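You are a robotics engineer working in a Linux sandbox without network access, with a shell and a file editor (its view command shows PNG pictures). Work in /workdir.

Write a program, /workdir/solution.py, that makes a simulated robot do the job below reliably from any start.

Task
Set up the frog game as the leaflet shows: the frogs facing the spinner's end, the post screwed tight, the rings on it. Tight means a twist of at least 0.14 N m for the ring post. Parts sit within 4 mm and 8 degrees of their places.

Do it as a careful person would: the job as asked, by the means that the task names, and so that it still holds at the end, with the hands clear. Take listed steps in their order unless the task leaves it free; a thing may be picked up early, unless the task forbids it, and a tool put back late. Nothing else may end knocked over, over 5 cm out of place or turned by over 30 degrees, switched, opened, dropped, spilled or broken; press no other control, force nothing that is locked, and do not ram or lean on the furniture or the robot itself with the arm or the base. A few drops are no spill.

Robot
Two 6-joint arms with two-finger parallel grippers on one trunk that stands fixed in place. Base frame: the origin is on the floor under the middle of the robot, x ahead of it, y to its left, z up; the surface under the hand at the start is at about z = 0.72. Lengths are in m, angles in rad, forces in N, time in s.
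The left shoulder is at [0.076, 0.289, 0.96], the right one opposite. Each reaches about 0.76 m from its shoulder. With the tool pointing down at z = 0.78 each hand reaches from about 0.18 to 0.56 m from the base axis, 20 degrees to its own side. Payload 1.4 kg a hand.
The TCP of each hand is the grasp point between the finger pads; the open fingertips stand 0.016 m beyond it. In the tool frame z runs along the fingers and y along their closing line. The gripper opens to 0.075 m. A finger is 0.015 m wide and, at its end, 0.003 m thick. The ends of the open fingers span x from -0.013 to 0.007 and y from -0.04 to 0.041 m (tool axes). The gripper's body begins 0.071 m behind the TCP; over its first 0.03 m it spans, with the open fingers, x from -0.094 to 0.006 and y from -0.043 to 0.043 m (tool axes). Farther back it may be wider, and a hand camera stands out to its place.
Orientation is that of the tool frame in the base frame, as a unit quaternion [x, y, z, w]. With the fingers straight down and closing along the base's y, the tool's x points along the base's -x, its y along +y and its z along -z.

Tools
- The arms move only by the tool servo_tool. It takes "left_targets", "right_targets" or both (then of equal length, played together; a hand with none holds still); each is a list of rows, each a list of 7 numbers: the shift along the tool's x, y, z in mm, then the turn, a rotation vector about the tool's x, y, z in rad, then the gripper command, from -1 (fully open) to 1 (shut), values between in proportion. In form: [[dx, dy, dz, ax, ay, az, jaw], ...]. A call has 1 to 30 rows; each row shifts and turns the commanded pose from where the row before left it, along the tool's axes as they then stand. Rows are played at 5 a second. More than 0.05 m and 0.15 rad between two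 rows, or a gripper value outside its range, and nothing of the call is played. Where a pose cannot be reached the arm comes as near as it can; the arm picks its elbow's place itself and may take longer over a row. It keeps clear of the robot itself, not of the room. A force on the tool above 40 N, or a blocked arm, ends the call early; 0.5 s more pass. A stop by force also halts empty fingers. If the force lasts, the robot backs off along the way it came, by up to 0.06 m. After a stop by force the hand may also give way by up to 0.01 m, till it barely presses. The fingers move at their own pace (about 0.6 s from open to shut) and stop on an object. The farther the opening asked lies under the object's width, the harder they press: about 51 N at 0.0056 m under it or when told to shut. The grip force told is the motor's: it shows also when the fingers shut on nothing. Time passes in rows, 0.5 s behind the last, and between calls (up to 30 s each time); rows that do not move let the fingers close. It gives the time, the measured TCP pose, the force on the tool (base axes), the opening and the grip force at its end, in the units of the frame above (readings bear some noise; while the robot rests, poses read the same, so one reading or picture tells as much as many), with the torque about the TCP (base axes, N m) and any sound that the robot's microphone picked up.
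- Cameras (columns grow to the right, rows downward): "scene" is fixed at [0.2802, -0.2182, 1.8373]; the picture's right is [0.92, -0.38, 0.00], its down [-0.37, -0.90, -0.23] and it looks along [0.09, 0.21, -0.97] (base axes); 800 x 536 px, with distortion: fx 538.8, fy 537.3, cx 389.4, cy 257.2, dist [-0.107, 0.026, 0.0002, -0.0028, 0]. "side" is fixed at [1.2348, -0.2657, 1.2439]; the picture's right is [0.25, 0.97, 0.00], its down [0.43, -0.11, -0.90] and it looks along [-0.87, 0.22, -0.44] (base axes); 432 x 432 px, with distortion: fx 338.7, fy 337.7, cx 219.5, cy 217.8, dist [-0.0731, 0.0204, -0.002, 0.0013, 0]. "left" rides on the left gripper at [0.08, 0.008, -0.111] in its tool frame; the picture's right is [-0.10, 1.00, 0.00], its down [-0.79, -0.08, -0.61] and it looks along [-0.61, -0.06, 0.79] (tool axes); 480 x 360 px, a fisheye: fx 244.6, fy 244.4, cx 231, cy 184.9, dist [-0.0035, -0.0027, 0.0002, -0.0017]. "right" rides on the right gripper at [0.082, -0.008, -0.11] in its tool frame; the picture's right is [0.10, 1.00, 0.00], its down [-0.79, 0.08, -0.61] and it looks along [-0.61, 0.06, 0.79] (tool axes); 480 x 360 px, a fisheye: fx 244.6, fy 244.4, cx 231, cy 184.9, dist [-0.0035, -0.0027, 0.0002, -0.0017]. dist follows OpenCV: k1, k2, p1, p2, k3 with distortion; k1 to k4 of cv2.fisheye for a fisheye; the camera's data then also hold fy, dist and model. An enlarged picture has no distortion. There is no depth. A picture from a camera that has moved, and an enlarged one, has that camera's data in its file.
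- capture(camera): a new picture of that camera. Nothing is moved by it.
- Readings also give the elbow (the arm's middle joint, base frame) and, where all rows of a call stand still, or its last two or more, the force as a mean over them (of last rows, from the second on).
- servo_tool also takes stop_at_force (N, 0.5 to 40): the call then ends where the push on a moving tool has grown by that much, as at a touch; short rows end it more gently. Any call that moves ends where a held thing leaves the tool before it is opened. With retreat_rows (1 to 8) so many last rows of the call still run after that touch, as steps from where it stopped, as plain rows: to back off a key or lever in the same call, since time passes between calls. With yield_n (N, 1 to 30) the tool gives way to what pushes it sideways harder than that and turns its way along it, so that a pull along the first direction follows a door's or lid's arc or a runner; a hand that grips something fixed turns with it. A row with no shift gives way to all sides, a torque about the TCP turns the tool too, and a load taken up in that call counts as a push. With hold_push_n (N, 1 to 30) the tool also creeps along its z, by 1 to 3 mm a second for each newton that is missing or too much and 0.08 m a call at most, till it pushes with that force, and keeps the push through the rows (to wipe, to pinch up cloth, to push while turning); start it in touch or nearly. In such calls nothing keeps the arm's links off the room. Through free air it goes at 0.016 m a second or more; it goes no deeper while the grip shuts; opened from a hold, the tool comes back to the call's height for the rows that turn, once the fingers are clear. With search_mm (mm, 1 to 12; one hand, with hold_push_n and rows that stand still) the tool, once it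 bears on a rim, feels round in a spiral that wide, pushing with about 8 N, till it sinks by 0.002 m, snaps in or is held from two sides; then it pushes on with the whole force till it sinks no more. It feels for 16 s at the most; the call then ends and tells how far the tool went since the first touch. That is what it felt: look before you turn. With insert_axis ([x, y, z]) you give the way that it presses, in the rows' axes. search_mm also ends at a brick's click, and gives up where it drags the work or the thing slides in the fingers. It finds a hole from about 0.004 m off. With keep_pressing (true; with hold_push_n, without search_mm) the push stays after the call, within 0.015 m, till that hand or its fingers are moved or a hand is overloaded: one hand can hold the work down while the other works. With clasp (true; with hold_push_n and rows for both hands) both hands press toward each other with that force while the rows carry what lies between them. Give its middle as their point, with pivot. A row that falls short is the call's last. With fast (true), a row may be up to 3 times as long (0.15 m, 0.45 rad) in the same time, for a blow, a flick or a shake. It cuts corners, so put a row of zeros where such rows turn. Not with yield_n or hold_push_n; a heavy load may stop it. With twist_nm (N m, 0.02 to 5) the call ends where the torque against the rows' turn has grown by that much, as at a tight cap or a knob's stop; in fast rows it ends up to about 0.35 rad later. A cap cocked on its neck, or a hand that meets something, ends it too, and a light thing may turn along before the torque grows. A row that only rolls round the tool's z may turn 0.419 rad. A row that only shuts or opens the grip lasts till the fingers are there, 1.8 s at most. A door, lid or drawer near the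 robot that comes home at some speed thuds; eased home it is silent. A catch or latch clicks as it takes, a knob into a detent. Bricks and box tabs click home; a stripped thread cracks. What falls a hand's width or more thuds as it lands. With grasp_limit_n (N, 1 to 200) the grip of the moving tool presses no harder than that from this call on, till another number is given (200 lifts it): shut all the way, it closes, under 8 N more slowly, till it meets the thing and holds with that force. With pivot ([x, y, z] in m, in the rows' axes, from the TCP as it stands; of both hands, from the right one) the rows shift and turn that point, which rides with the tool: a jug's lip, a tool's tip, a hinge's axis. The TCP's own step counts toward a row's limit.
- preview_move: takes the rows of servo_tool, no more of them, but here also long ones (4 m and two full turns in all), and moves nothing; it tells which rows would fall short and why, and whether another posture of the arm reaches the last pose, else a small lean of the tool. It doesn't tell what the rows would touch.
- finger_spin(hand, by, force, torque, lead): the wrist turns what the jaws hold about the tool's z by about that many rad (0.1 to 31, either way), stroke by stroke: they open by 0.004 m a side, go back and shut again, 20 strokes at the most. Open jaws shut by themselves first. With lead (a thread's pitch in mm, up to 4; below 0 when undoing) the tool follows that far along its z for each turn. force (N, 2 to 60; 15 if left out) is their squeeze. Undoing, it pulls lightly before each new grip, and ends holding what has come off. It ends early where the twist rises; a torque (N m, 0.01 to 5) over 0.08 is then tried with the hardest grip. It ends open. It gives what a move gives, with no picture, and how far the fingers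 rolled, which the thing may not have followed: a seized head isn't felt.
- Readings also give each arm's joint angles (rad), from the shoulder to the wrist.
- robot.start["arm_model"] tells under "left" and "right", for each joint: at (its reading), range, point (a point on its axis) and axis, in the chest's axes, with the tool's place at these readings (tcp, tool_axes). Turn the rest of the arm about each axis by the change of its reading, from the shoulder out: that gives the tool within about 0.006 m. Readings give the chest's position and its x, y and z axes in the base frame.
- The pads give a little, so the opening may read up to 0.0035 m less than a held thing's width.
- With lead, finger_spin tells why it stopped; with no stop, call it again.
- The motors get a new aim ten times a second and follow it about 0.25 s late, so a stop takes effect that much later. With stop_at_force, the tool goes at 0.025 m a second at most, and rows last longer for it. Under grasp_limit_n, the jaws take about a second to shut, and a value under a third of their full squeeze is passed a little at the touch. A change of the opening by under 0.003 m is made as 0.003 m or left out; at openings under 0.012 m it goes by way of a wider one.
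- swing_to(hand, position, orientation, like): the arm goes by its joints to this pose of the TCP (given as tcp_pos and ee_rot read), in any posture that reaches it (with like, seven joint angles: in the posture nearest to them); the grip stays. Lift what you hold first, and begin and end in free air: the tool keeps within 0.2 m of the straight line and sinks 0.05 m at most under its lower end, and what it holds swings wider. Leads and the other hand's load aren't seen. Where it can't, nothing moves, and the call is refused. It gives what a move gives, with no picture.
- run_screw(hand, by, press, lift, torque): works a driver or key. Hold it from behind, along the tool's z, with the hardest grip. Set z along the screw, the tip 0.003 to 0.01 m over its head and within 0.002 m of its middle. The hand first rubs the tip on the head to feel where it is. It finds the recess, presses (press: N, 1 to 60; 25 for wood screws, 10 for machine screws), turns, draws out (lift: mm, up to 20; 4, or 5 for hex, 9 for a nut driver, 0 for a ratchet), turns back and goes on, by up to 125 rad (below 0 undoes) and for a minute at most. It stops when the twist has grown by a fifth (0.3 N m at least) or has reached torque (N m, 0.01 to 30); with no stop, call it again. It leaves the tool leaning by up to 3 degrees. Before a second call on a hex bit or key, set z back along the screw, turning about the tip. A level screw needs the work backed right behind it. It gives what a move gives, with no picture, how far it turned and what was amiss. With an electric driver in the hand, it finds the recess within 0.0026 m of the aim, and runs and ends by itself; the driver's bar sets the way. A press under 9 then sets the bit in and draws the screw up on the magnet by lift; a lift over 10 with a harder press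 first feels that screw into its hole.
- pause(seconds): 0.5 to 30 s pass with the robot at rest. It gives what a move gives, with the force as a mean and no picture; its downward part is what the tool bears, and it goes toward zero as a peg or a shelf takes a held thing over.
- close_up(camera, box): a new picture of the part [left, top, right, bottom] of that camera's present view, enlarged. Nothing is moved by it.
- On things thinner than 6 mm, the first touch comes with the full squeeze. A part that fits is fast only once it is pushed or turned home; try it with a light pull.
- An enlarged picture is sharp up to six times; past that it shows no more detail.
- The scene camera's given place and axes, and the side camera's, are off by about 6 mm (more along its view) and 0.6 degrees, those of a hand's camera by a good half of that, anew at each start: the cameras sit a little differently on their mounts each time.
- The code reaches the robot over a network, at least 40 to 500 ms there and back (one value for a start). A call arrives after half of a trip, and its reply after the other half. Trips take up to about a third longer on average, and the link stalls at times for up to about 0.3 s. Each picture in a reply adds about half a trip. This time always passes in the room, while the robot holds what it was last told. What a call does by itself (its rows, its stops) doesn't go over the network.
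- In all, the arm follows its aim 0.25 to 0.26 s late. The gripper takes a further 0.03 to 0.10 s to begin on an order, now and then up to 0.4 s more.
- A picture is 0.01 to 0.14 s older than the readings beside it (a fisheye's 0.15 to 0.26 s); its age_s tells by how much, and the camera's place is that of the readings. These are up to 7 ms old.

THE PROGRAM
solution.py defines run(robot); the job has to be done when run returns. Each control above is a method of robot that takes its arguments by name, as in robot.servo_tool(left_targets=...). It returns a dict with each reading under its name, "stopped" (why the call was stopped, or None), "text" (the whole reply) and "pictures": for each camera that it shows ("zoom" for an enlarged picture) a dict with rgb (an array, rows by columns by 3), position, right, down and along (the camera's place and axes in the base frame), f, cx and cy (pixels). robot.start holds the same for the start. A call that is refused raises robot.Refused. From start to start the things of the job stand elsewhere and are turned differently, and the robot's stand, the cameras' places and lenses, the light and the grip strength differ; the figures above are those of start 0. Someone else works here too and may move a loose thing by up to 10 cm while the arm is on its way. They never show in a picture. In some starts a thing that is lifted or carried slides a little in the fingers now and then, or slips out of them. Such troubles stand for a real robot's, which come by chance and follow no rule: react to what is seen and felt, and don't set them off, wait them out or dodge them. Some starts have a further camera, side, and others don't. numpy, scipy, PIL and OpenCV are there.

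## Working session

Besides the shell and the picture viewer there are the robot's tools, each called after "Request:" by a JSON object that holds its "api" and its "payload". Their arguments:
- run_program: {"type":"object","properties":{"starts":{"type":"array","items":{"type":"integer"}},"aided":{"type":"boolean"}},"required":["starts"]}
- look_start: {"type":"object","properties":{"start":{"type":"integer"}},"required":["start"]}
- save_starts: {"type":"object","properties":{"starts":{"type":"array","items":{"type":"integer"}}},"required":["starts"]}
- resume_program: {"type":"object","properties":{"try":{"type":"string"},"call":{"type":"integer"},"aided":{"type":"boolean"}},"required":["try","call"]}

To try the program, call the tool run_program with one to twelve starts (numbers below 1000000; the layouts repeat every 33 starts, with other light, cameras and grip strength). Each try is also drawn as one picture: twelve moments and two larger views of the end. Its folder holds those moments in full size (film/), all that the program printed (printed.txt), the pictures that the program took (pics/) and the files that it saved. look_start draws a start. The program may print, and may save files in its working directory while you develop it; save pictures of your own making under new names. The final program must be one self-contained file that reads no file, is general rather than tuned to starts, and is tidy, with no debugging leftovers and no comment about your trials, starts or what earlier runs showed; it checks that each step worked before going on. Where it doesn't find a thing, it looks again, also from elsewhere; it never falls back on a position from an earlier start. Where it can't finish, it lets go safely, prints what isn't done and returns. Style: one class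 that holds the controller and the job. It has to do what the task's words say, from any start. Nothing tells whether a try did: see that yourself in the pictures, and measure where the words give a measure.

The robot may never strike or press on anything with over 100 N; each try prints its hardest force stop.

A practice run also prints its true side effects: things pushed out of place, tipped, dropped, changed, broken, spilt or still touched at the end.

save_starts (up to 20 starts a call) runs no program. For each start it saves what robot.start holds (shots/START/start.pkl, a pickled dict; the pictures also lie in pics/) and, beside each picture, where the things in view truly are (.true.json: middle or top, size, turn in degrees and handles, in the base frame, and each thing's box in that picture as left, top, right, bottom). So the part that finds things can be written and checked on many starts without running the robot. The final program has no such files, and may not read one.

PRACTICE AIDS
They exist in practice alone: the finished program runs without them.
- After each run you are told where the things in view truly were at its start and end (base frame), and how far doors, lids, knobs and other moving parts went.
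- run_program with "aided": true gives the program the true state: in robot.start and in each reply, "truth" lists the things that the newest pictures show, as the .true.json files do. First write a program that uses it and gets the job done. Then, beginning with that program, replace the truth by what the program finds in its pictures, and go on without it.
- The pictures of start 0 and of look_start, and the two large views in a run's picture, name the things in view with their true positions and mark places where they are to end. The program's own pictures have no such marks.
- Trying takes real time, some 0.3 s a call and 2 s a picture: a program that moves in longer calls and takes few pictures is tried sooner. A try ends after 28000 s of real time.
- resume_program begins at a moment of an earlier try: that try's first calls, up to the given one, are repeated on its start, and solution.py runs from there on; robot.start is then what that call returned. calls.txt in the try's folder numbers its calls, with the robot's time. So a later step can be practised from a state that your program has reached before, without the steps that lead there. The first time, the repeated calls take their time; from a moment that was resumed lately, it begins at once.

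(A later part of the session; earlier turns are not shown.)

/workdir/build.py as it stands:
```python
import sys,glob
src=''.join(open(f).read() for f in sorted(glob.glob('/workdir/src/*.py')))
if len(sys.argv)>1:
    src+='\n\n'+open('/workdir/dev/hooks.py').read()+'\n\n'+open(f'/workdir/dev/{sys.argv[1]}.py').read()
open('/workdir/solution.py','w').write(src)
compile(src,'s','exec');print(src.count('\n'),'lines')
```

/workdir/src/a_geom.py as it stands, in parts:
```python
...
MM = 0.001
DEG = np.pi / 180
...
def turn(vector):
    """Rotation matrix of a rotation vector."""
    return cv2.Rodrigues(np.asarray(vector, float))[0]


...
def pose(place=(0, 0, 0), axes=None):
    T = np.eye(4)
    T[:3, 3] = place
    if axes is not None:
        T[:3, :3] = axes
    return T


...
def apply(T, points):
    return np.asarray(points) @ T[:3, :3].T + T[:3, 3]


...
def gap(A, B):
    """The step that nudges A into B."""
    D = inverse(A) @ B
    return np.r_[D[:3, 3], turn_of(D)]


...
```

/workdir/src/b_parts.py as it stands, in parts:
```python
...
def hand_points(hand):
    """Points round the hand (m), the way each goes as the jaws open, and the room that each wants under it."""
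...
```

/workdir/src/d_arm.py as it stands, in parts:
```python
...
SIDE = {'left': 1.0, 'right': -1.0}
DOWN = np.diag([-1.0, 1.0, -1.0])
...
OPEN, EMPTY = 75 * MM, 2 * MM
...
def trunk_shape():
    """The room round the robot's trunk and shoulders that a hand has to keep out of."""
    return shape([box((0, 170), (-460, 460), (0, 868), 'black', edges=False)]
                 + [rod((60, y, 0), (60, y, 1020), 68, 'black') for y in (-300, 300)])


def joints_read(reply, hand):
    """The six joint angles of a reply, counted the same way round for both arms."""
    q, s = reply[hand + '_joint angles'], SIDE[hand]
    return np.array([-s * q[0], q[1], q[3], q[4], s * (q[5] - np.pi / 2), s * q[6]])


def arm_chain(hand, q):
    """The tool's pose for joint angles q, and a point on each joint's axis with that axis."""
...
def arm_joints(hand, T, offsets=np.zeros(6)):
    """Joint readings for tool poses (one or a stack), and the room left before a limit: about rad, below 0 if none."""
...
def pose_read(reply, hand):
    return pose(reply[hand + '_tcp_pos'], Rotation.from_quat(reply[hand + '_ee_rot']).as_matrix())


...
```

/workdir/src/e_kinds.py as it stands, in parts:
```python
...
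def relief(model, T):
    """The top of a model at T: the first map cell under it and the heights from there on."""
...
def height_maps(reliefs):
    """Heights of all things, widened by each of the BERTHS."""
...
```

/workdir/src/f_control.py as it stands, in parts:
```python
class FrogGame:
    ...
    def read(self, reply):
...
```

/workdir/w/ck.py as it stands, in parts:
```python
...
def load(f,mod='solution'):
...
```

View /tmp/m.png

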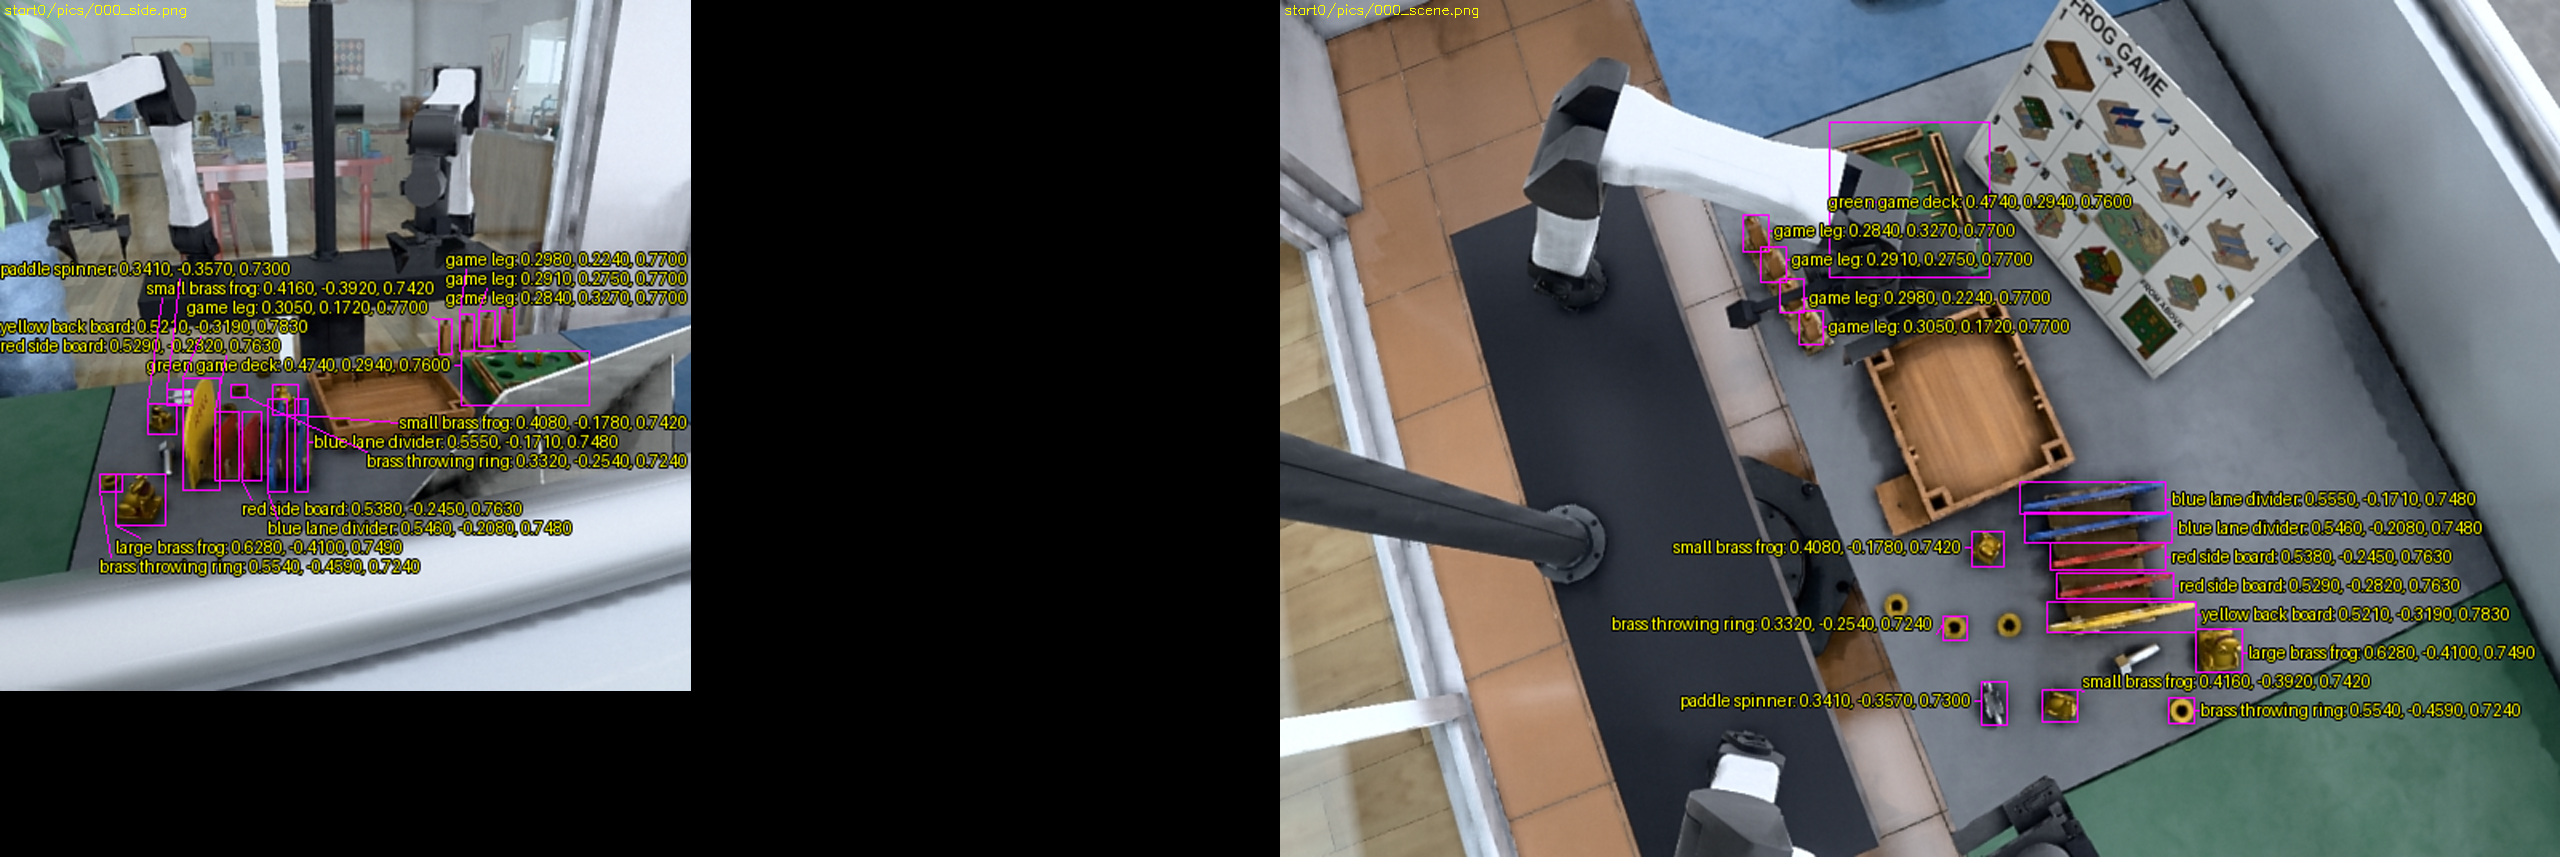

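```bash
cd /workdir && cat dev/p6.py | head -40; cat > dev/p9.py <<'E'
def run(robot):
    import pickle
    rng=np.random.default_rng(0);out=[]
    t0=_time.time()
    for n in range(260):
        hand='right' if n%4 else 'left';s=SIDE[hand]
        T0=pose_read(robot.start,hand)
        while True:
            y=s*rng.uniform(-0.12,0.5);z=rng.uniform(0.73,0.9) if n%3 else rng.uniform(0.73,0.76)
            tilt=rng.uniform(0,45)*DEG;az=rng.uniform(0,2*np.pi);roll=rng.uniform(-np.pi,np.pi)
            R=turn(tilt*np.array([np.cos(az),np.sin(az),0]))@turn(Z*roll)@DOWN
            Ts=[pose((x,y,z),R) for x in 0.36-0.008*np.arange(28)]
            q,room=arm_joints(hand,np.array(Ts))
            if room[:20].min()>0.05:break
        Ts=[T for T,r in zip(Ts,room) if r>0.03]
        q0=arm_joints(hand,T0)[0]
        mid=arm_chain(hand,(q0+q[0])/2)[0];mid[2,3]=max(mid[2,3],0.93)
        rows=[];A=T0
        for B in [mid]+Ts:
            st=gap(A,B);rows.append([*map(float,st[:3]/MM),*map(float,st[3:]),-1.0]);A=B
        try:r=robot.preview_move(**{hand+'_targets':rows});text=r['text']
        except robot.Refused as e:text='REFUSED '+str(e)
        out.append((hand,Ts,text))
        if n<6:print(n,hand,y,z,text[-700:],_time.time()-t0)
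    pickle.dump(out,open('probe.pkl','wb'))
E
python3 build.py p9
```

```text
def run(robot):
    g,tag=begin(robot)
    rng=np.random.default_rng(1);out=[]
    for arm in g.arms:g.park(arm)
    for arm,count in zip(g.arms,(260,60)):
        s=SIDE[arm.hand]
        g.travel(arm,pose((0.36,0.25*s,0.95),turn(-Y*0.3)@DOWN),OPEN)
        n=0
        while n<count:
            p=np.array([rng.uniform(0.16,0.36),s*rng.uniform(-0.2,0.55),rng.uniform(0.72,0.98)])
            w=p-arm_base(arm.hand)
            T=pose(p,turn(Z*np.arctan2(w[1],w[0]))@turn(-Y*rng.uniform(-30,60)*DEG)@turn(X*rng.uniform(-30,30)*DEG)@turn(Z*rng.uniform(-115,115)*DEG)@DOWN)
            away=pose(X*0.16)@T
            tools=np.array([blend(away,T,k) for k in np.linspace(0,1,17)])
            q,room=arm_joints(arm.hand,tools)
            if room[0]<0.05:continue
            ok=np.cumprod(room>0.03).sum();q=q[:ok];tools=tools[:ok]
            P=apply(tools[-1],arm.body.points+arm.body.opening*OPEN)
            if ok<5 or P[:,0].min()>0.16:continue
            qs=np.r_[np.linspace(arm.aim,q[0],13)[1:-1],q]
            rows=[];C=arm.command
            for qq in qs:
                U=arm_chain(arm.hand,qq)[0];st=gap(C,U);C=U;rows.append([float(v) for v in (*st[:3]/MM,*st[3:],-1)])
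            try:r=g.robot.preview_move(**{arm.hand+'_targets':rows})
            except robot.Refused as e: trace('refused',e);n+=1;continue
            out.append((arm.hand,qs,r['text']));n+=1
        g.park(arm)
    _pickle.dump(out,open('prev.pkl','wb'))
2384 lines
```

Request:
{"api": "run_program", "payload": {"starts": [0]}}

```text
start 0: the program ran to its end; ended at 57 s after 260 calls; force stops 0; side effects: none; picture: runs/046_start0/film.png
truly, at the start (base frame, m): green game deck middle [0.474, 0.294, 0.76], turned -96.0 degrees; blue lane divider middle [0.555, -0.171, 0.748], turned -13.0 degrees; red side board middle [0.538, -0.245, 0.763], turned -13.0 degrees; blue lane divider middle [0.546, -0.208, 0.748], turned -13.0 degrees; red side board middle [0.529, -0.282, 0.763], turned -13.0 degrees; yellow back board middle [0.521, -0.319, 0.783], turned -13.0 degrees; game leg middle [0.284, 0.327, 0.77], turned -82.0 degrees; game leg middle [0.291, 0.275, 0.77], turned -82.0 degrees; game leg middle [0.298, 0.224, 0.77], turned -82.0 degrees; game leg middle [0.305, 0.172, 0.77], turned -82.0 degrees; large brass frog middle [0.628, -0.41, 0.749], turned 162.0 degrees; small brass frog middle [0.416, -0.392, 0.742], turned 47.0 degrees; small brass frog middle [0.408, -0.178, 0.742], turned -52.0 degrees; paddle spinner middle [0.341, -0.357, 0.73], turned -96.0 degrees; brass throwing ring middle [0.332, -0.254, 0.724], turned -20.0 degrees; brass throwing ring middle [0.554, -0.459, 0.724], turned -103.0 degrees
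truly, at the end (base frame, m): green game deck middle [0.474, 0.294, 0.76], turned -96.0 degrees; blue lane divider middle [0.555, -0.171, 0.748], turned -13.0 degrees; red side board middle [0.538, -0.245, 0.763], turned -13.0 degrees; blue lane divider middle [0.546, -0.208, 0.748], turned -13.0 degrees; red side board middle [0.529, -0.282, 0.763], turned -13.0 degrees; yellow back board middle [0.521, -0.319, 0.783], turned -13.0 degrees; game leg middle [0.284, 0.327, 0.77], turned -82.0 degrees; game leg middle [0.291, 0.275, 0.77], turned -82.0 degrees; game leg middle [0.298, 0.224, 0.77], turned -82.0 degrees; game leg middle [0.305, 0.172, 0.77], turned -82.0 degrees; large brass frog middle [0.628, -0.41, 0.749], turned 162.0 degrees; small brass frog middle [0.416, -0.392, 0.742], turned 47.0 degrees; small brass frog middle [0.408, -0.178, 0.742], turned -52.0 degrees; paddle spinner middle [0.341, -0.357, 0.73], turned -96.0 degrees; brass throwing ring middle [0.332, -0.254, 0.724], turned -20.0 degrees; brass throwing ring middle [0.554, -0.459, 0.724], turned -103.0 degrees
0 left 0.27491624613930166 0.7380936014129161 left hand would fall short: row 16, 17, 18, 19, 20, 21, 22, 23 (row 16: the arm would meet the robot's body; short by 0.01 m and 0.0 rad; no clear posture reaches the last pose from here) 0.5933876037597656
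1 right -0.11788008364236774 0.8995256890841659 right hand would fall short: row 25, 26, 27, 28, 29 (row 25: the arm would meet the robot's body; short by 0.003 m and 0.0 rad; no clear posture reaches the last pose from here; it does with the tool turned by [0.0, 0.244, -0.105] rad about the base axes) 1.180349349975586
2 right -0.3068369729539829 0.7961166420764476 right hand would fall short: row 22, 23, 24, 25, 26, 27, 28, 29 (row 22: the arm would meet the robot's body; short by 0.01 m and 0.0 rad; no clear posture reaches the last pose from here) 1.8929364681243896
3 right -0.07234996284655251 0.7445750607649537 right hand would fall short: row 13, 14, 15, 16, 17, 18, 19, 20, 21, 22, 23, 24 (row 13: the arm would meet the robot's body; short by 0.006 m and 0.0 rad; no clear posture reaches the last pose from here; it does with the tool turned by [0.017, 0.419, 0.314] rad about the base axes) 2.573000907897949
4 left 0.23434849505245176 0.7847177964829102 left hand would fall short: row 24, 25, 26, 27, 28, 29 (row 24: the arm would meet the robot's body; short by 0.011 m and 0.0 rad; no clear posture reaches the last pose from here) 3.2800161838531494
5 right -0.3680009506429837 0.7706928053088019 right hand would fall short: row 22, 23, 24, 25, 26, 27, 28, 29 (row 22: the arm would meet the robot's body; short by 0.009 m and 0.0 rad; no clear posture reaches the last pose from here) 3.9882729053497314
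```

```bash
cd /workdir && ls runs/*/prev.pkl; cat w/plan.py | head -20; cat > w/selfc.py <<'E'
import pickle,glob,re,sys,numpy as np
src=''.join(open(f).read() for f in sorted(glob.glob('src/*.py')));exec(src)
np.set_printoptions(precision=3,suppress=True,linewidth=170)
D=[]
for hand,Ts,text in pickle.load(open('runs/046_start0/probe.pkl','rb')):
    m=re.search(r"row (\d+): the arm would meet the robot's body; short by ([\d.]+)",text)
    if m:
        k=int(m.group(1))-2
        if k<=0:continue
        D.append((hand,Ts[k],float(m.group(2)),1))
    elif 'fall short' in text: print(text[:150])
    else: D.append((hand,Ts[-1],0,0))
for hand,qs,text in pickle.load(open(glob.glob('runs/*/prev.pkl')[0],'rb')):
    m=re.search(r"row (\d+): the arm would meet the robot's body; short by ([\d.]+)",text)
    if m:
        k=int(m.group(1))-1
        if k<=11:continue
        D.append((hand,arm_chain(hand,qs[k])[0],float(m.group(2)),2))
pickle.dump(D,open('w/selfc.pkl','wb'))
maps=height_maps([relief(trunk_shape(),np.eye(4))])
out=[]
for hand,T,sh,hit in D:
    b=hand_points(hand);P=apply(T,b.points+b.opening*OPEN)
    # distance to plate box
    d=np.maximum(np.maximum(P-(0.17,0.46,0.868),(0,-0.46,0)-P),0);d=np.linalg.norm(d,axis=1)
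    k=np.argmin(d)
    out.append((hit,T[0,3],T[1,3]*SIDE[hand],T[2,3],sh,d[k],*P[k]*(1,SIDE[hand],1),*(b.points[k]/MM)))
out=np.array(out)
print(len(out),(out[:,0]==0).sum())
o=out[out[:,0]==1];o=o[np.argsort(-o[:,5])]
print(o[:60]);print(np.percentile(o[:,5],[0,10,25,50,75,90,100]))
E
python3 w/selfc.py
```

```text
runs/017_start0/prev.pkl
import sys,time;sys.path[:0]=['dev','w']
from fit import *
class R:pass
r=R();r.start=pickle.load(open('shots/0/start.pkl','rb'));g=FrogGame(r)
g.note=lambda *a,**k:None
W=pickle.load(open('w/worlds.pkl','rb'))
def world(s):
    g.things=[];[g.add(n,T) for n,T in W[s]]
    g.tray=g.things[0];g.deck=g.things[1];g.tray.T=shift(z=0.722-g.tray.T[2,3])@g.tray.T
    g.mark_mat()
def job(s,only=None,first=0):
    out=[];t0=time.time()
    for i,row in enumerate(STEPS):
        step=g.make_step(*row);txt=''
        loose=[t for t in g.things if t.kind is step.kind and not t.placed]
        if not loose:continue
        plan=Record(thing=loose[0])
        if only is None or i in only:
          for k in range(4):
            plan=min((g.plan(t,step) for t in loose),key=lambda p:p.cost)
left hand would fall short: row 1, 25, 26, 27, 28, 29 (row 1: joint 4 at its end (1 is at the shoulder); short by 0.009 m and 0.035 rad; no clear post
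right hand would fall short: row 2, 3, 4, 5, 6, 7, 8, 9, 10, 11, 12, 13, 14, 15, 16, 17, 18, 19, 20, 21, 22, 23, 24, 25, 26, 27, 28, 29 (row 2: the ar
right hand would fall short: row 2, 3, 4, 5, 6, 7, 8, 9, 10, 11, 12, 13, 14, 15, 16, 17, 18, 19, 20, 21, 22, 23, 24, 25, 26, 27, 28, 29 (row 2: the ar
right hand would fall short: row 2, 3, 4, 5, 6, 7, 8, 9, 10, 11, 12, 13, 14, 15, 16, 17, 18, 19, 20, 21, 22, 23, 24, 25, 26, 27, 28, 29 (row 2: the ar
right hand would fall short: row 2, 3, 4, 5, 6, 7, 8, 9, 10, 11, 12, 13, 14, 15, 16, 17, 18, 19, 20, 21, 22, 23, 24, 25, 26, 27, 28, 29 (row 2: the ar
right hand would fall short: row 2, 3, 4, 5, 6, 7, 8, 9, 10, 11, 12, 13, 14, 15, 16, 17, 18, 19, 20, 21, 22, 23, 24, 25, 26, 27, 28, 29 (row 2: the ar
right hand would fall short: row 2, 3, 4, 5, 6, 7, 8, 9, 10, 11, 12, 13, 14, 15, 16, 17, 18, 19, 20, 21, 22, 23, 24, 25, 26, 27, 28, 29 (row 2: the ar
right hand would fall short: row 2, 3, 4, 5, 6, 7, 8, 9, 10, 11, 12, 13, 14, 15, 16, 17, 18, 19, 20, 21, 22, 23, 24, 25, 26, 27, 28, 29 (row 2: the ar
right hand would fall short: row 2, 3, 4, 5, 6, 7, 8, 9, 26, 27, 28, 29 (row 2: the arm would meet the other arm; short by 0.009 m and 0.017 rad; no c
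right hand would fall short: row 2, 3, 4, 5, 6, 7, 8, 9, 10, 11, 12, 13, 14, 15, 16, 17, 18, 19, 20, 21, 22, 23, 24, 25, 26, 27, 28, 29 (row 2: the ar
right hand would fall short: row 2, 3, 4, 5, 6, 7, 8, 9, 10, 11, 12, 13, 14, 15, 16, 17, 18, 19, 20, 21, 22, 23, 24, 25, 26, 27, 28, 29 (row 2: the ar
right hand would fall short: row 2, 3, 4, 5, 6, 7, 8, 9, 10, 11, 12, 13, 14, 15, 16, 17, 18, 19, 20, 21, 22, 23, 24, 25, 26, 27, 28, 29 (row 2: the ar
right hand would fall short: row 2, 3, 4, 5, 6, 7, 8, 9, 10, 11, 12, 13, 14, 15, 16, 17, 18, 19, 20, 21, 22, 23, 24, 25, 26, 27, 28, 29 (row 2: the ar
right hand would fall short: row 4, 5, 6, 7, 8, 9, 10, 11, 12, 13, 14, 15, 16, 17, 18, 19, 20, 21, 22, 23, 24, 25, 26 (row 4: the arm would meet the o
right hand would fall short: row 2, 3, 4, 5, 6, 7, 8, 9, 10, 11, 12, 13, 14, 15, 16, 17, 18, 19, 20, 21, 22, 23, 24, 25, 26, 27, 28, 29 (row 2: the ar
right hand would fall short: row 2, 3, 4, 5, 6, 7, 8, 9, 10, 11, 12, 13, 14, 15, 16, 17, 18, 19, 20, 21, 22, 23, 24, 25, 26, 27, 28, 29 (row 2: the ar
right hand would fall short: row 2, 3, 4, 5, 6, 7, 8, 9, 10, 11, 12, 13, 14, 15, 16, 17, 18, 19, 20, 21, 22, 23, 24, 25, 26, 27, 28, 29 (row 2: the ar
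right hand would fall short: row 2, 3, 4, 5, 6, 7, 8, 9, 10, 11, 12, 13, 14, 15, 16, 17, 18, 19, 20, 21, 22, 23, 24, 25, 26, 27, 28, 29 (row 2: the ar
right hand would fall short: row 2, 3, 4, 5, 6, 7, 8, 9, 10, 11, 12, 13, 14, 15, 16, 17, 18, 19, 20, 21, 22, 23, 24, 25, 26, 27, 28, 29 (row 2: the ar
right hand would fall short: row 2, 3, 4, 5, 6, 7, 8, 9, 10, 11, 12, 13, 14, 15, 16, 17, 18, 19, 20, 21, 22, 23, 24, 25, 26, 27, 28, 29 (row 2: the ar
right hand would fall short: row 2, 3, 4, 5, 6, 7, 8, 9, 10, 11, 12, 13, 14, 15, 16, 17, 18, 19, 20, 21, 22, 23, 24, 25, 26, 27, 28, 29 (row 2: the ar
right hand would fall short: row 2, 3, 4, 5, 6, 7, 8, 9, 10, 11, 12, 13, 14, 15, 16, 17, 18, 19, 20, 21, 22, 23, 24, 25, 26, 27, 28 (row 2: the arm wo
right hand would fall short: row 2, 3, 4, 5, 6, 7, 8, 9, 10, 11, 12, 13, 14, 15, 16, 17, 18, 19, 20, 21, 22, 23, 24, 25, 26, 27, 28, 29 (row 2: the ar
right hand would fall short: row 2, 3, 4, 5, 6, 7, 8, 9, 10, 11, 12, 13, 14, 15, 16, 17, 18, 19, 20, 21, 22, 23, 24, 25, 26, 27, 28, 29 (row 2: the ar
right hand would fall short: row 2, 3, 4, 5, 6, 7, 8, 9, 10, 11, 12, 13, 14, 15, 16, 17, 18, 19, 20, 21, 22, 23, 24, 25, 26, 27, 28, 29 (row 2: the ar
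right hand would fall short: row 5, 6, 7, 8, 9, 10, 11, 12, 13, 14, 15, 16, 17, 18, 19, 20, 21, 22, 23, 24, 25, 26, 27, 28, 29 (row 5: the arm would m
right hand would fall short: row 4, 5, 6, 7, 8, 9, 10, 11, 12, 13, 14, 15, 16, 17, 18, 19, 20, 21, 22, 23, 24, 25, 26, 27, 28, 29 (row 4: the arm woul
right hand would fall short: row 2, 3, 4, 5, 6, 7, 8, 9, 10, 11, 12, 13, 14, 15, 16, 17, 18, 19, 20, 21, 22, 23, 24, 25, 26, 27, 28, 29 (row 2: the ar
right hand would fall short: row 2, 3, 4, 5, 6, 7, 8, 9, 10, 11, 12, 13, 14, 15, 16, 17, 18, 19, 20, 21, 22, 23, 24, 25, 26, 27, 28, 29 (row 2: the ar
left hand would fall short: row 1, 2, 27, 28, 29 (row 1: joint 4 at its end (1 is at the shoulder); short by 0.02 m and 0.105 rad; no clear posture re
right hand would fall short: row 2, 3, 4, 5, 6, 7, 8, 9, 10, 11, 12, 13, 14, 15, 16, 17, 18, 19, 20, 21, 22, 23, 24, 25, 26, 27, 28, 29 (row 2: the ar
right hand would fall short: row 2, 3, 4, 5, 6, 7, 8, 9, 10, 11, 12, 13, 14, 15, 16, 17, 18, 19, 20, 21, 22, 23, 24, 25, 26, 27, 28, 29 (row 2: the ar
right hand would fall short: row 2, 3, 4, 5, 6, 7, 8, 9, 10, 11, 12, 13, 14, 15, 16, 17, 18, 19, 20, 21, 22, 23, 24, 25, 26, 27, 28, 29 (row 2: the ar
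right hand would fall short: row 2, 3, 4, 5, 6, 7, 8, 9, 10, 11, 12, 13, 14, 15, 16, 17, 18, 19, 20, 21, 22, 23 (row 2: the arm would meet the other a
right hand would fall short: row 2, 3, 4, 5, 6, 7, 8, 9, 10, 11, 12, 13, 14, 15, 16, 17, 18, 19, 20, 21, 22, 23, 24, 25, 26, 27, 28, 29 (row 2: the ar
right hand would fall short: row 2, 3, 4, 5, 6, 7, 8, 9, 10, 11, 12, 13, 14, 15, 16, 17, 18, 19, 20, 21, 22, 23, 24, 25, 26, 27, 28, 29 (row 2: the ar
right hand would fall short: row 2, 3, 4, 5, 6, 7, 8, 9, 10, 11, 12, 13, 14, 15, 16, 17, 18, 19, 20, 21, 22, 23, 24, 25, 26, 27, 28, 29 (row 2: the ar
right hand would fall short: row 2, 3, 4, 5, 6, 7, 8, 9, 10, 11, 12, 13, 14, 15, 16, 17, 18, 19, 20, 21, 22, 23, 24, 25, 26, 27, 28, 29 (row 2: the ar
right hand would fall short: row 16, 17, 18, 19, 20, 21, 22, 23, 24, 25, 26, 27, 28, 29 (row 16: the arm would meet the other arm; short by 0.005 m an
right hand would fall short: row 2, 3, 4, 5, 6, 7, 8, 9, 10, 11, 12, 13, 14, 15, 16, 17, 18, 19, 20, 21, 22, 23, 24, 25, 26, 27, 28, 29 (row 2: the ar
right hand would fall short: row 2, 3, 4, 5, 6, 7, 8, 9, 10, 11, 12, 13, 14, 15, 16, 17, 18, 19, 20, 21, 22, 23, 24, 25, 26, 27, 28, 29 (row 2: the ar
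right hand would fall short: row 2, 3, 4, 5, 6, 7, 8, 9, 10, 11, 12, 13, 14, 15, 16, 17, 18, 19, 20, 21, 22, 23, 24, 25, 26, 27, 28, 29 (row 2: the ar
right hand would fall short: row 2, 3, 4, 5, 6, 7, 8, 9, 10, 11, 12, 13, 14, 15, 16, 17, 18, 19, 20, 21, 22, 23, 24, 25, 26, 27, 28, 29 (row 2: the ar
351 15
[[   1.       0.224    0.27     0.888    0.01     0.048    0.217    0.318    0.879    7.455  -10.273   -8.   ]
 [   1.       0.224    0.353    0.834    0.008    0.029    0.198    0.408    0.875    9.576  -20.879  -43.   ]
 [   1.       0.232    0.316    0.896    0.006    0.027    0.19     0.368    0.886    9.152  -18.758  -36.   ]
 [   1.       0.208    0.322    0.869    0.007    0.016    0.185    0.365    0.873    7.455  -10.273   -8.   ]
 [   1.       0.224    0.33     0.826    0.005    0.014    0.183    0.379    0.872   10.     -23.     -50.   ]
 [   1.       0.2      0.296    0.793    0.011    0.011    0.181    0.34     0.856   12.      48.     -62.   ]
 [   1.       0.16     0.254    0.884    0.008    0.01     0.12     0.264    0.878   -6.       0.      16.   ]
 [   1.       0.16     0.401    0.884    0.003    0.01     0.18     0.381    0.854    6.       0.      16.   ]
 [   1.       0.184    0.253    0.894    0.008    0.009    0.144    0.26     0.877   -6.       3.      16.   ]
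 [   1.       0.168    0.37     0.894    0.007    0.009    0.131    0.386    0.877    6.      -3.      16.   ]
 [   1.       0.192    0.287    0.895    0.007    0.009    0.152    0.287    0.877   -6.      -3.      16.   ]
 [   1.       0.2      0.307    0.796    0.01     0.003    0.173    0.262    0.868   12.      46.     -75.   ]
 [   1.       0.248    0.33     0.847    0.004    0.001    0.121    0.294    0.869   88.     -22.     -98.   ]
 [   1.       0.184    0.144    0.835    0.01     0.       0.17     0.113    0.804    7.03    -8.152   -1.   ]
 [   1.       0.208    0.214    0.805    0.01     0.       0.168    0.207    0.799    6.       0.      16.   ]
 [   1.       0.296    0.35     0.745    0.006    0.       0.154    0.323    0.815  107.     -22.    -117.   ]
 [   1.       0.24     0.116    0.743    0.006    0.       0.17     0.068    0.797  -75.333   18.758  -36.   ]
 [   1.       0.304    0.071    0.776    0.004    0.       0.16     0.018    0.816  107.      -6.    -117.   ]
 [   1.       0.224    0.414    0.737    0.008    0.       0.17     0.409    0.754    8.303   14.515  -22.   ]
 [   1.       0.248    0.234    0.731    0.009    0.       0.162    0.361    0.778  107.     -22.    -117.   ]
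 [   1.       0.24     0.125    0.756    0.01     0.       0.169    0.068    0.799  -75.333   18.758  -36.   ]
 [   1.       0.216    0.273    0.814    0.01     0.       0.169    0.286    0.818    7.455  -10.273   -8.   ]
 [   1.       0.312    0.117    0.785    0.011    0.       0.154    0.139    0.792  107.     -22.    -117.   ]
 [   1.       0.216    0.342    0.875    0.008    0.       0.168    0.342    0.865  -20.667    6.333    5.   ]
 [   1.       0.184    0.192    0.858    0.009    0.       0.159    0.224    0.867    6.       0.      16.   ]
 [   1.       0.232    0.123    0.732    0.009    0.       0.146    0.053    0.848  107.     -22.    -117.   ]
 [   1.       0.152    0.436    0.829    0.004    0.       0.163    0.399    0.814    6.       0.      16.   ]
 [   1.       0.216    0.261    0.735    0.011    0.       0.17     0.24     0.752  -28.667    8.152   -1.   ]
 [   1.       0.272    0.072    0.745    0.006    0.       0.155    0.078    0.853  107.     -22.    -117.   ]
 [   1.       0.184    0.234    0.785    0.011    0.       0.153    0.207    0.787    6.       0.      16.   ]
 [   1.       0.2      0.368    0.771    0.009    0.       0.161    0.373    0.758    6.       0.      16.   ]
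 [   1.       0.176    0.118    0.9      0.003    0.       0.162    0.109    0.862    6.       0.      16.   ]
 [   1.       0.232    0.453    0.756    0.009    0.       0.163    0.456    0.741  -47.333  -12.394  -15.   ]
 [   1.       0.184    0.074    0.751    0.011    0.       0.144    0.08     0.756    6.       0.      16.   ]
 [   1.       0.256    0.33     0.744    0.01     0.       0.147    0.272    0.845  107.     -22.    -117.   ]
 [   1.       0.224    0.16     0.797    0.004    0.       0.168    0.133    0.823    9.152   18.758  -36.   ]
 [   1.       0.216    0.399    0.859    0.006    0.       0.164    0.407    0.848  -28.667    8.152   -1.   ]
 [   1.       0.176    0.208    0.737    0.007    0.       0.151    0.176    0.744    6.       0.      16.   ]
 [   1.       0.192    0.212    0.844    0.007    0.       0.16     0.188    0.852    6.       0.      16.   ]
 [   1.       0.224    0.39     0.742    0.01     0.       0.169    0.378    0.748    8.303   14.515  -22.   ]
 [   1.       0.2      0.202    0.809    0.009    0.       0.16     0.21     0.802    6.       0.      16.   ]
 [   1.       0.224    0.402    0.745    0.009    0.       0.166    0.413    0.784  -47.333  -12.394  -15.   ]
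 [   1.       0.248    0.256    0.763    0.01     0.       0.166    0.207    0.794  -75.333   18.758  -36.   ]
 [   1.       0.192    0.321    0.873    0.003    0.       0.163    0.297    0.858    6.       0.      16.   ]
 [   1.       0.24     0.015    0.732    0.003    0.       0.164    0.023    0.814  -84.667  -20.879  -43.   ]
 [   1.       0.216    0.299    0.825    0.004    0.       0.169    0.248    0.848    9.576   20.879  -43.   ]
 [   1.       0.184    0.063    0.828    0.007    0.       0.163    0.034    0.808    6.       0.      16.   ]
 [   1.       0.224    0.418    0.784    0.003    0.       0.168    0.424    0.792    8.303   14.515  -22.   ]
 [   1.       0.2      0.158    0.799    0.004    0.       0.163    0.14     0.792    6.       0.      16.   ]
 [   1.       0.272   -0.073    0.746    0.003    0.       0.168   -0.051    0.785  -94.       0.     -50.   ]
 [   1.       0.208    0.292    0.842    0.005    0.       0.168    0.295    0.825    6.       3.      16.   ]
 [   1.       0.208    0.373    0.83     0.003    0.       0.168    0.384    0.815    6.      -3.      16.   ]
 [   1.       0.208    0.455    0.744    0.01     0.       0.168    0.459    0.735   -6.       0.      16.   ]
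 [   1.       0.2      0.181    0.85     0.011    0.       0.165    0.187    0.829    6.       0.      16.   ]
 [   1.       0.24     0.243    0.75     0.004    0.       0.17     0.281    0.755  -56.667  -14.515  -22.   ]
 [   1.       0.216    0.141    0.741    0.008    0.       0.169    0.101    0.79    10.      23.     -50.   ]
 [   1.       0.2      0.114    0.85     0.007    0.       0.161    0.118    0.839    6.       0.      16.   ]
 [   1.       0.224    0.295    0.803    0.01     0.       0.167    0.287    0.827    8.727   16.636  -29.   ]
 [   1.       0.2      0.334    0.819    0.008    0.       0.159    0.341    0.817    6.       0.      16.   ]
 [   1.       0.2      0.392    0.82     0.009    0.       0.166    0.396    0.797    6.       0.      16.   ]]
[0.    0.    0.    0.    0.    0.    0.048]
```

```bash
cd /workdir && grep -A22 "checkpoint 10" runs/045*/trace.txt | cut -c1-200; cat > /tmp/a.py <<'E'
import pickle,glob,re,sys,numpy as np
src=''.join(open(f).read() for f in sorted(glob.glob('src/*.py')));exec(src)
np.set_printoptions(precision=3,suppress=True,linewidth=170)
L=pickle.load(open(glob.glob('runs/045*/log.pkl')[0],'rb'))
b=hand_points('right')
def dist(T,w):
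    P=apply(T,b.points+b.opening*w)
    d=np.maximum(np.maximum(P-(0.16,0.46,0.868),(0,-0.46,0)-P),0);d=np.linalg.norm(d,axis=1);k=np.argmin(d)
    return d[k],P[k],b.points[k]/MM
for e in L:
    if 402<=e['n']<=411 and 'right_tcp_pos' in e['reply']:
        r=e['reply'];T=pose_read(r,'right')
        print(e['n'],e['call'],r['right_tcp_pos'],r['right_gripper_width'],dist(T,r['right_gripper_width']),r['text'].split('\n')[-2:],e['arms']['right']['offsets'],e['arms']['right']['bias'])
        print('   cmd',e['arms']['right']['command'][:3,3],dist(e['arms']['right']['command'],0.06),'true',dist(e['arms']['right']['base']@arm_chain('right',joints_read(r,'right')+e['arms']['right']['offsets'])[0],0.06))
E
python3 /tmp/a.py
```

```text
== checkpoint 10 call 401 cpu 36
[401 841s] plan small frog hand=right cost=6.1 rest=True tilt=22.0 rough=False
[403] REPLY stopped in row 24 (right hand): the arm was blocked (arm near the robot's body); the commanded pose is now the measured one []
[404 858s] TROUBLE the right arm was stopped: stopped in row 24 (right hand): the arm was blocked (arm near the robot's body); the commanded pose is now the measured one 
[405 860s] plan small frog hand=right cost=5.8 rest=True tilt=22.0 rough=False
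[407 867s] TROUBLE the right arm was stopped: out of reach 
[408 868s] plan small frog hand=right cost=5.8 rest=True tilt=22.0 rough=False
[410 873s] TROUBLE the right arm was stopped: out of reach 
[411 874s] plan small frog hand=right cost=5.8 rest=True tilt=22.0 rough=False
[413 879s] TROUBLE the right arm was stopped: out of reach 
[414 881s] plan small frog hand=right cost=5.8 rest=True tilt=22.0 rough=False
[416 886s] TROUBLE the right arm was stopped: out of reach 
Traceback (most recent call last):
  File "solution.py", line 2367, in run
    g.complete(STEPS[k]);checkpoint(g,k+1)
    ~~~~~~~~~~^^^^^^^^^^
  File "solution.py", line 2249, in complete
    self.persist(self.advance, self.make_step(*row))
    ~~~~~~~~~~~~^^^^^^^^^^^^^^^^^^^^^^^^^^^^^^^^^^^^
  File "solution.py", line 2236, in persist
    if action(*arguments):
       ~~~~~~^^^^^^^^^^^^
  File "solution.py", line 2210, in advance
402 servo_tool [0.1354, -0.5474, 1.0236] 0.0 (np.float64(0.1630919750820771), array([ 0.138, -0.546,  1.006]), array([ 6.,  3., 16.])) ['chest position: [0.0001, 0.0, 0.9599]', 'chest axes: [[1.0, 0.0, 0.0], [0.0, 1.0, 0.0], [0.0, 0.0, 1.0]]'] [-0.002  0.011  0.004  0.046 -0.021 -0.021] [-0.002 -0.    -0.004  0.004 -0.    -0.003]
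   cmd [ 0.136 -0.547  1.024] (np.float64(0.15772285209572248), array([ 0.166, -0.535,  1.007]), array([ 6.,  3., 16.])) true (np.float64(0.1479352637476457), array([ 0.177, -0.517,  1.003]), array([ 6.,  3., 16.]))
403 servo_tool [0.2047, -0.1074, 0.8318] 0.0461 (np.float64(0.004693320863631932), array([ 0.164, -0.1  ,  0.87 ]), array([  9.152,  18.758, -36.   ])) ['stops so far: 1', "stopped in row 24 (right hand): the arm was blocked (arm near the robot's body); the commanded pose is now the measured one"] [-0.002  0.011  0.004  0.046 -0.021 -0.021] [-0.002 -0.    -0.004  0.004 -0.    -0.003]
   cmd [ 0.204 -0.105  0.781] (np.float64(0.0), array([ 0.159, -0.1  ,  0.813]), array([  8.727,  16.636, -29.   ])) true (np.float64(0.013734812687450733), array([ 0.173, -0.103,  0.872]), array([  9.152,  18.758, -36.   ]))
404 swing_to [0.2232, -0.0846, 0.8331] 0.0461 (np.float64(0.022969285741220015), array([ 0.183, -0.078,  0.871]), array([  9.152,  18.758, -36.   ])) ['chest axes: [[1.0, 0.0, 0.0], [0.0, 1.0, 0.0], [0.0, 0.0, 1.0]]', 'stops so far: 1'] [-0.002  0.011  0.004  0.046 -0.021 -0.021] [-0.002 -0.    -0.004  0.004 -0.    -0.003]
   cmd [ 0.205 -0.108  0.833] (np.float64(0.0), array([ 0.16 , -0.101,  0.864]), array([  8.727,  16.636, -29.   ])) true (np.float64(0.03213394270354536), array([ 0.19 , -0.078,  0.879]), array([  9.576,  20.879, -43.   ]))
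405 pause [0.2231, -0.0844, 0.8331] 0.0461 (np.float64(0.02287019359154594), array([ 0.183, -0.077,  0.871]), array([  9.152,  18.758, -36.   ])) ['chest axes: [[1.0, 0.0, 0.0], [0.0, 1.0, 0.0], [0.0, 0.0, 1.0]]', 'stops so far: 1'] [-0.002  0.011  0.004  0.046 -0.021 -0.021] [-0.002 -0.    -0.004  0.004 -0.    -0.003]
   cmd [ 0.225 -0.085  0.833] (np.float64(0.017973770607554916), array([ 0.178, -0.077,  0.871]), array([  9.152,  18.758, -36.   ])) true (np.float64(0.03213394270354536), array([ 0.19 , -0.078,  0.879]), array([  9.576,  20.879, -43.   ]))
406 servo_tool [0.2065, -0.105, 0.8176] 0.0461 (np.float64(0.002371474026770687), array([ 0.162, -0.094,  0.869]), array([ 10.,  23., -50.])) ['chest axes: [[1.0, 0.0, 0.0], [0.0, 1.0, 0.0], [0.0, 0.0, 1.0]]', 'stops so far: 1'] [-0.002  0.011  0.004  0.046 -0.021 -0.021] [-0.002 -0.    -0.004  0.004 -0.    -0.003]
   cmd [ 0.204 -0.105  0.781] (np.float64(0.0), array([ 0.159, -0.1  ,  0.813]), array([  8.727,  16.636, -29.   ])) true (np.float64(0.011660520721706417), array([ 0.171, -0.096,  0.871]), array([ 10.,  23., -50.]))
407 swing_to [0.2257, -0.0815, 0.8193] 0.0461 (np.float64(0.021512087309585842), array([ 0.181, -0.071,  0.871]), array([ 10.,  23., -50.])) ['chest axes: [[1.0, 0.0, 0.0], [0.0, 1.0, 0.0], [0.0, 0.0, 1.0]]', 'stops so far: 1'] [-0.002  0.011  0.004  0.046 -0.021 -0.021] [-0.002 -0.    -0.004  0.004 -0.    -0.003]
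   cmd [ 0.207 -0.105  0.819] (np.float64(0.0), array([ 0.16 , -0.098,  0.856]), array([  9.152,  18.758, -36.   ])) true (np.float64(0.03042428455607197), array([ 0.19 , -0.073,  0.872]), array([ 10.,  23., -50.]))
408 pause [0.226, -0.0815, 0.8193] 0.0461 (np.float64(0.021813940085016716), array([ 0.182, -0.071,  0.871]), array([ 10.,  23., -50.])) ['chest axes: [[1.0, 0.0, 0.0], [0.0, 1.0, 0.0], [0.0, 0.0, 1.0]]', 'stops so far: 1'] [-0.002  0.011  0.004  0.046 -0.021 -0.021] [-0.002 -0.    -0.004  0.004 -0.    -0.003]
   cmd [ 0.227 -0.083  0.819] (np.float64(0.015894476754728527), array([ 0.176, -0.071,  0.87 ]), array([ 10.,  23., -50.])) true (np.float64(0.03091384075257035), array([ 0.191, -0.073,  0.872]), array([ 10.,  23., -50.]))
409 servo_tool [0.2066, -0.1053, 0.8189] 0.0461 (np.float64(0.00331333195929286), array([ 0.162, -0.095,  0.87 ]), array([ 10.,  23., -50.])) ['chest axes: [[1.0, 0.0, 0.0], [0.0, 1.0, 0.0], [0.0, 0.0, 1.0]]', 'stops so far: 1'] [-0.002  0.011  0.004  0.046 -0.021 -0.021] [-0.002 -0.    -0.004  0.004 -0.    -0.003]
   cmd [ 0.204 -0.105  0.781] (np.float64(0.0), array([ 0.159, -0.1  ,  0.813]), array([  8.727,  16.636, -29.   ])) true (np.float64(0.012130520657223401), array([ 0.171, -0.097,  0.872]), array([ 10.,  23., -50.]))
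410 swing_to [0.2258, -0.0819, 0.8198] 0.0461 (np.float64(0.02159996432834812), array([ 0.181, -0.072,  0.871]), array([ 10.,  23., -50.])) ['chest axes: [[1.0, 0.0, 0.0], [0.0, 1.0, 0.0], [0.0, 0.0, 1.0]]', 'stops so far: 1'] [-0.002  0.011  0.004  0.046 -0.021 -0.021] [-0.002 -0.    -0.004  0.004 -0.    -0.003]
   cmd [ 0.207 -0.106  0.82 ] (np.float64(0.0), array([ 0.16 , -0.098,  0.858]), array([  9.152,  18.758, -36.   ])) true (np.float64(0.030538547813283815), array([ 0.19 , -0.074,  0.872]), array([ 10.,  23., -50.]))
411 pause [0.2258, -0.0818, 0.8199] 0.0461 (np.float64(0.021614886822098656), array([ 0.181, -0.071,  0.871]), array([ 10.,  23., -50.])) ['chest axes: [[1.0, 0.0, 0.0], [0.0, 1.0, 0.0], [0.0, 0.0, 1.0]]', 'stops so far: 1'] [-0.002  0.011  0.004  0.046 -0.021 -0.021] [-0.002 -0.    -0.004  0.004 -0.    -0.003]
   cmd [ 0.227 -0.083  0.82 ] (np.float64(0.01628326976582846), array([ 0.176, -0.071,  0.871]), array([ 10.,  23., -50.])) true (np.float64(0.03068353326283656), array([ 0.19 , -0.073,  0.873]), array([ 10.,  23., -50.]))
```

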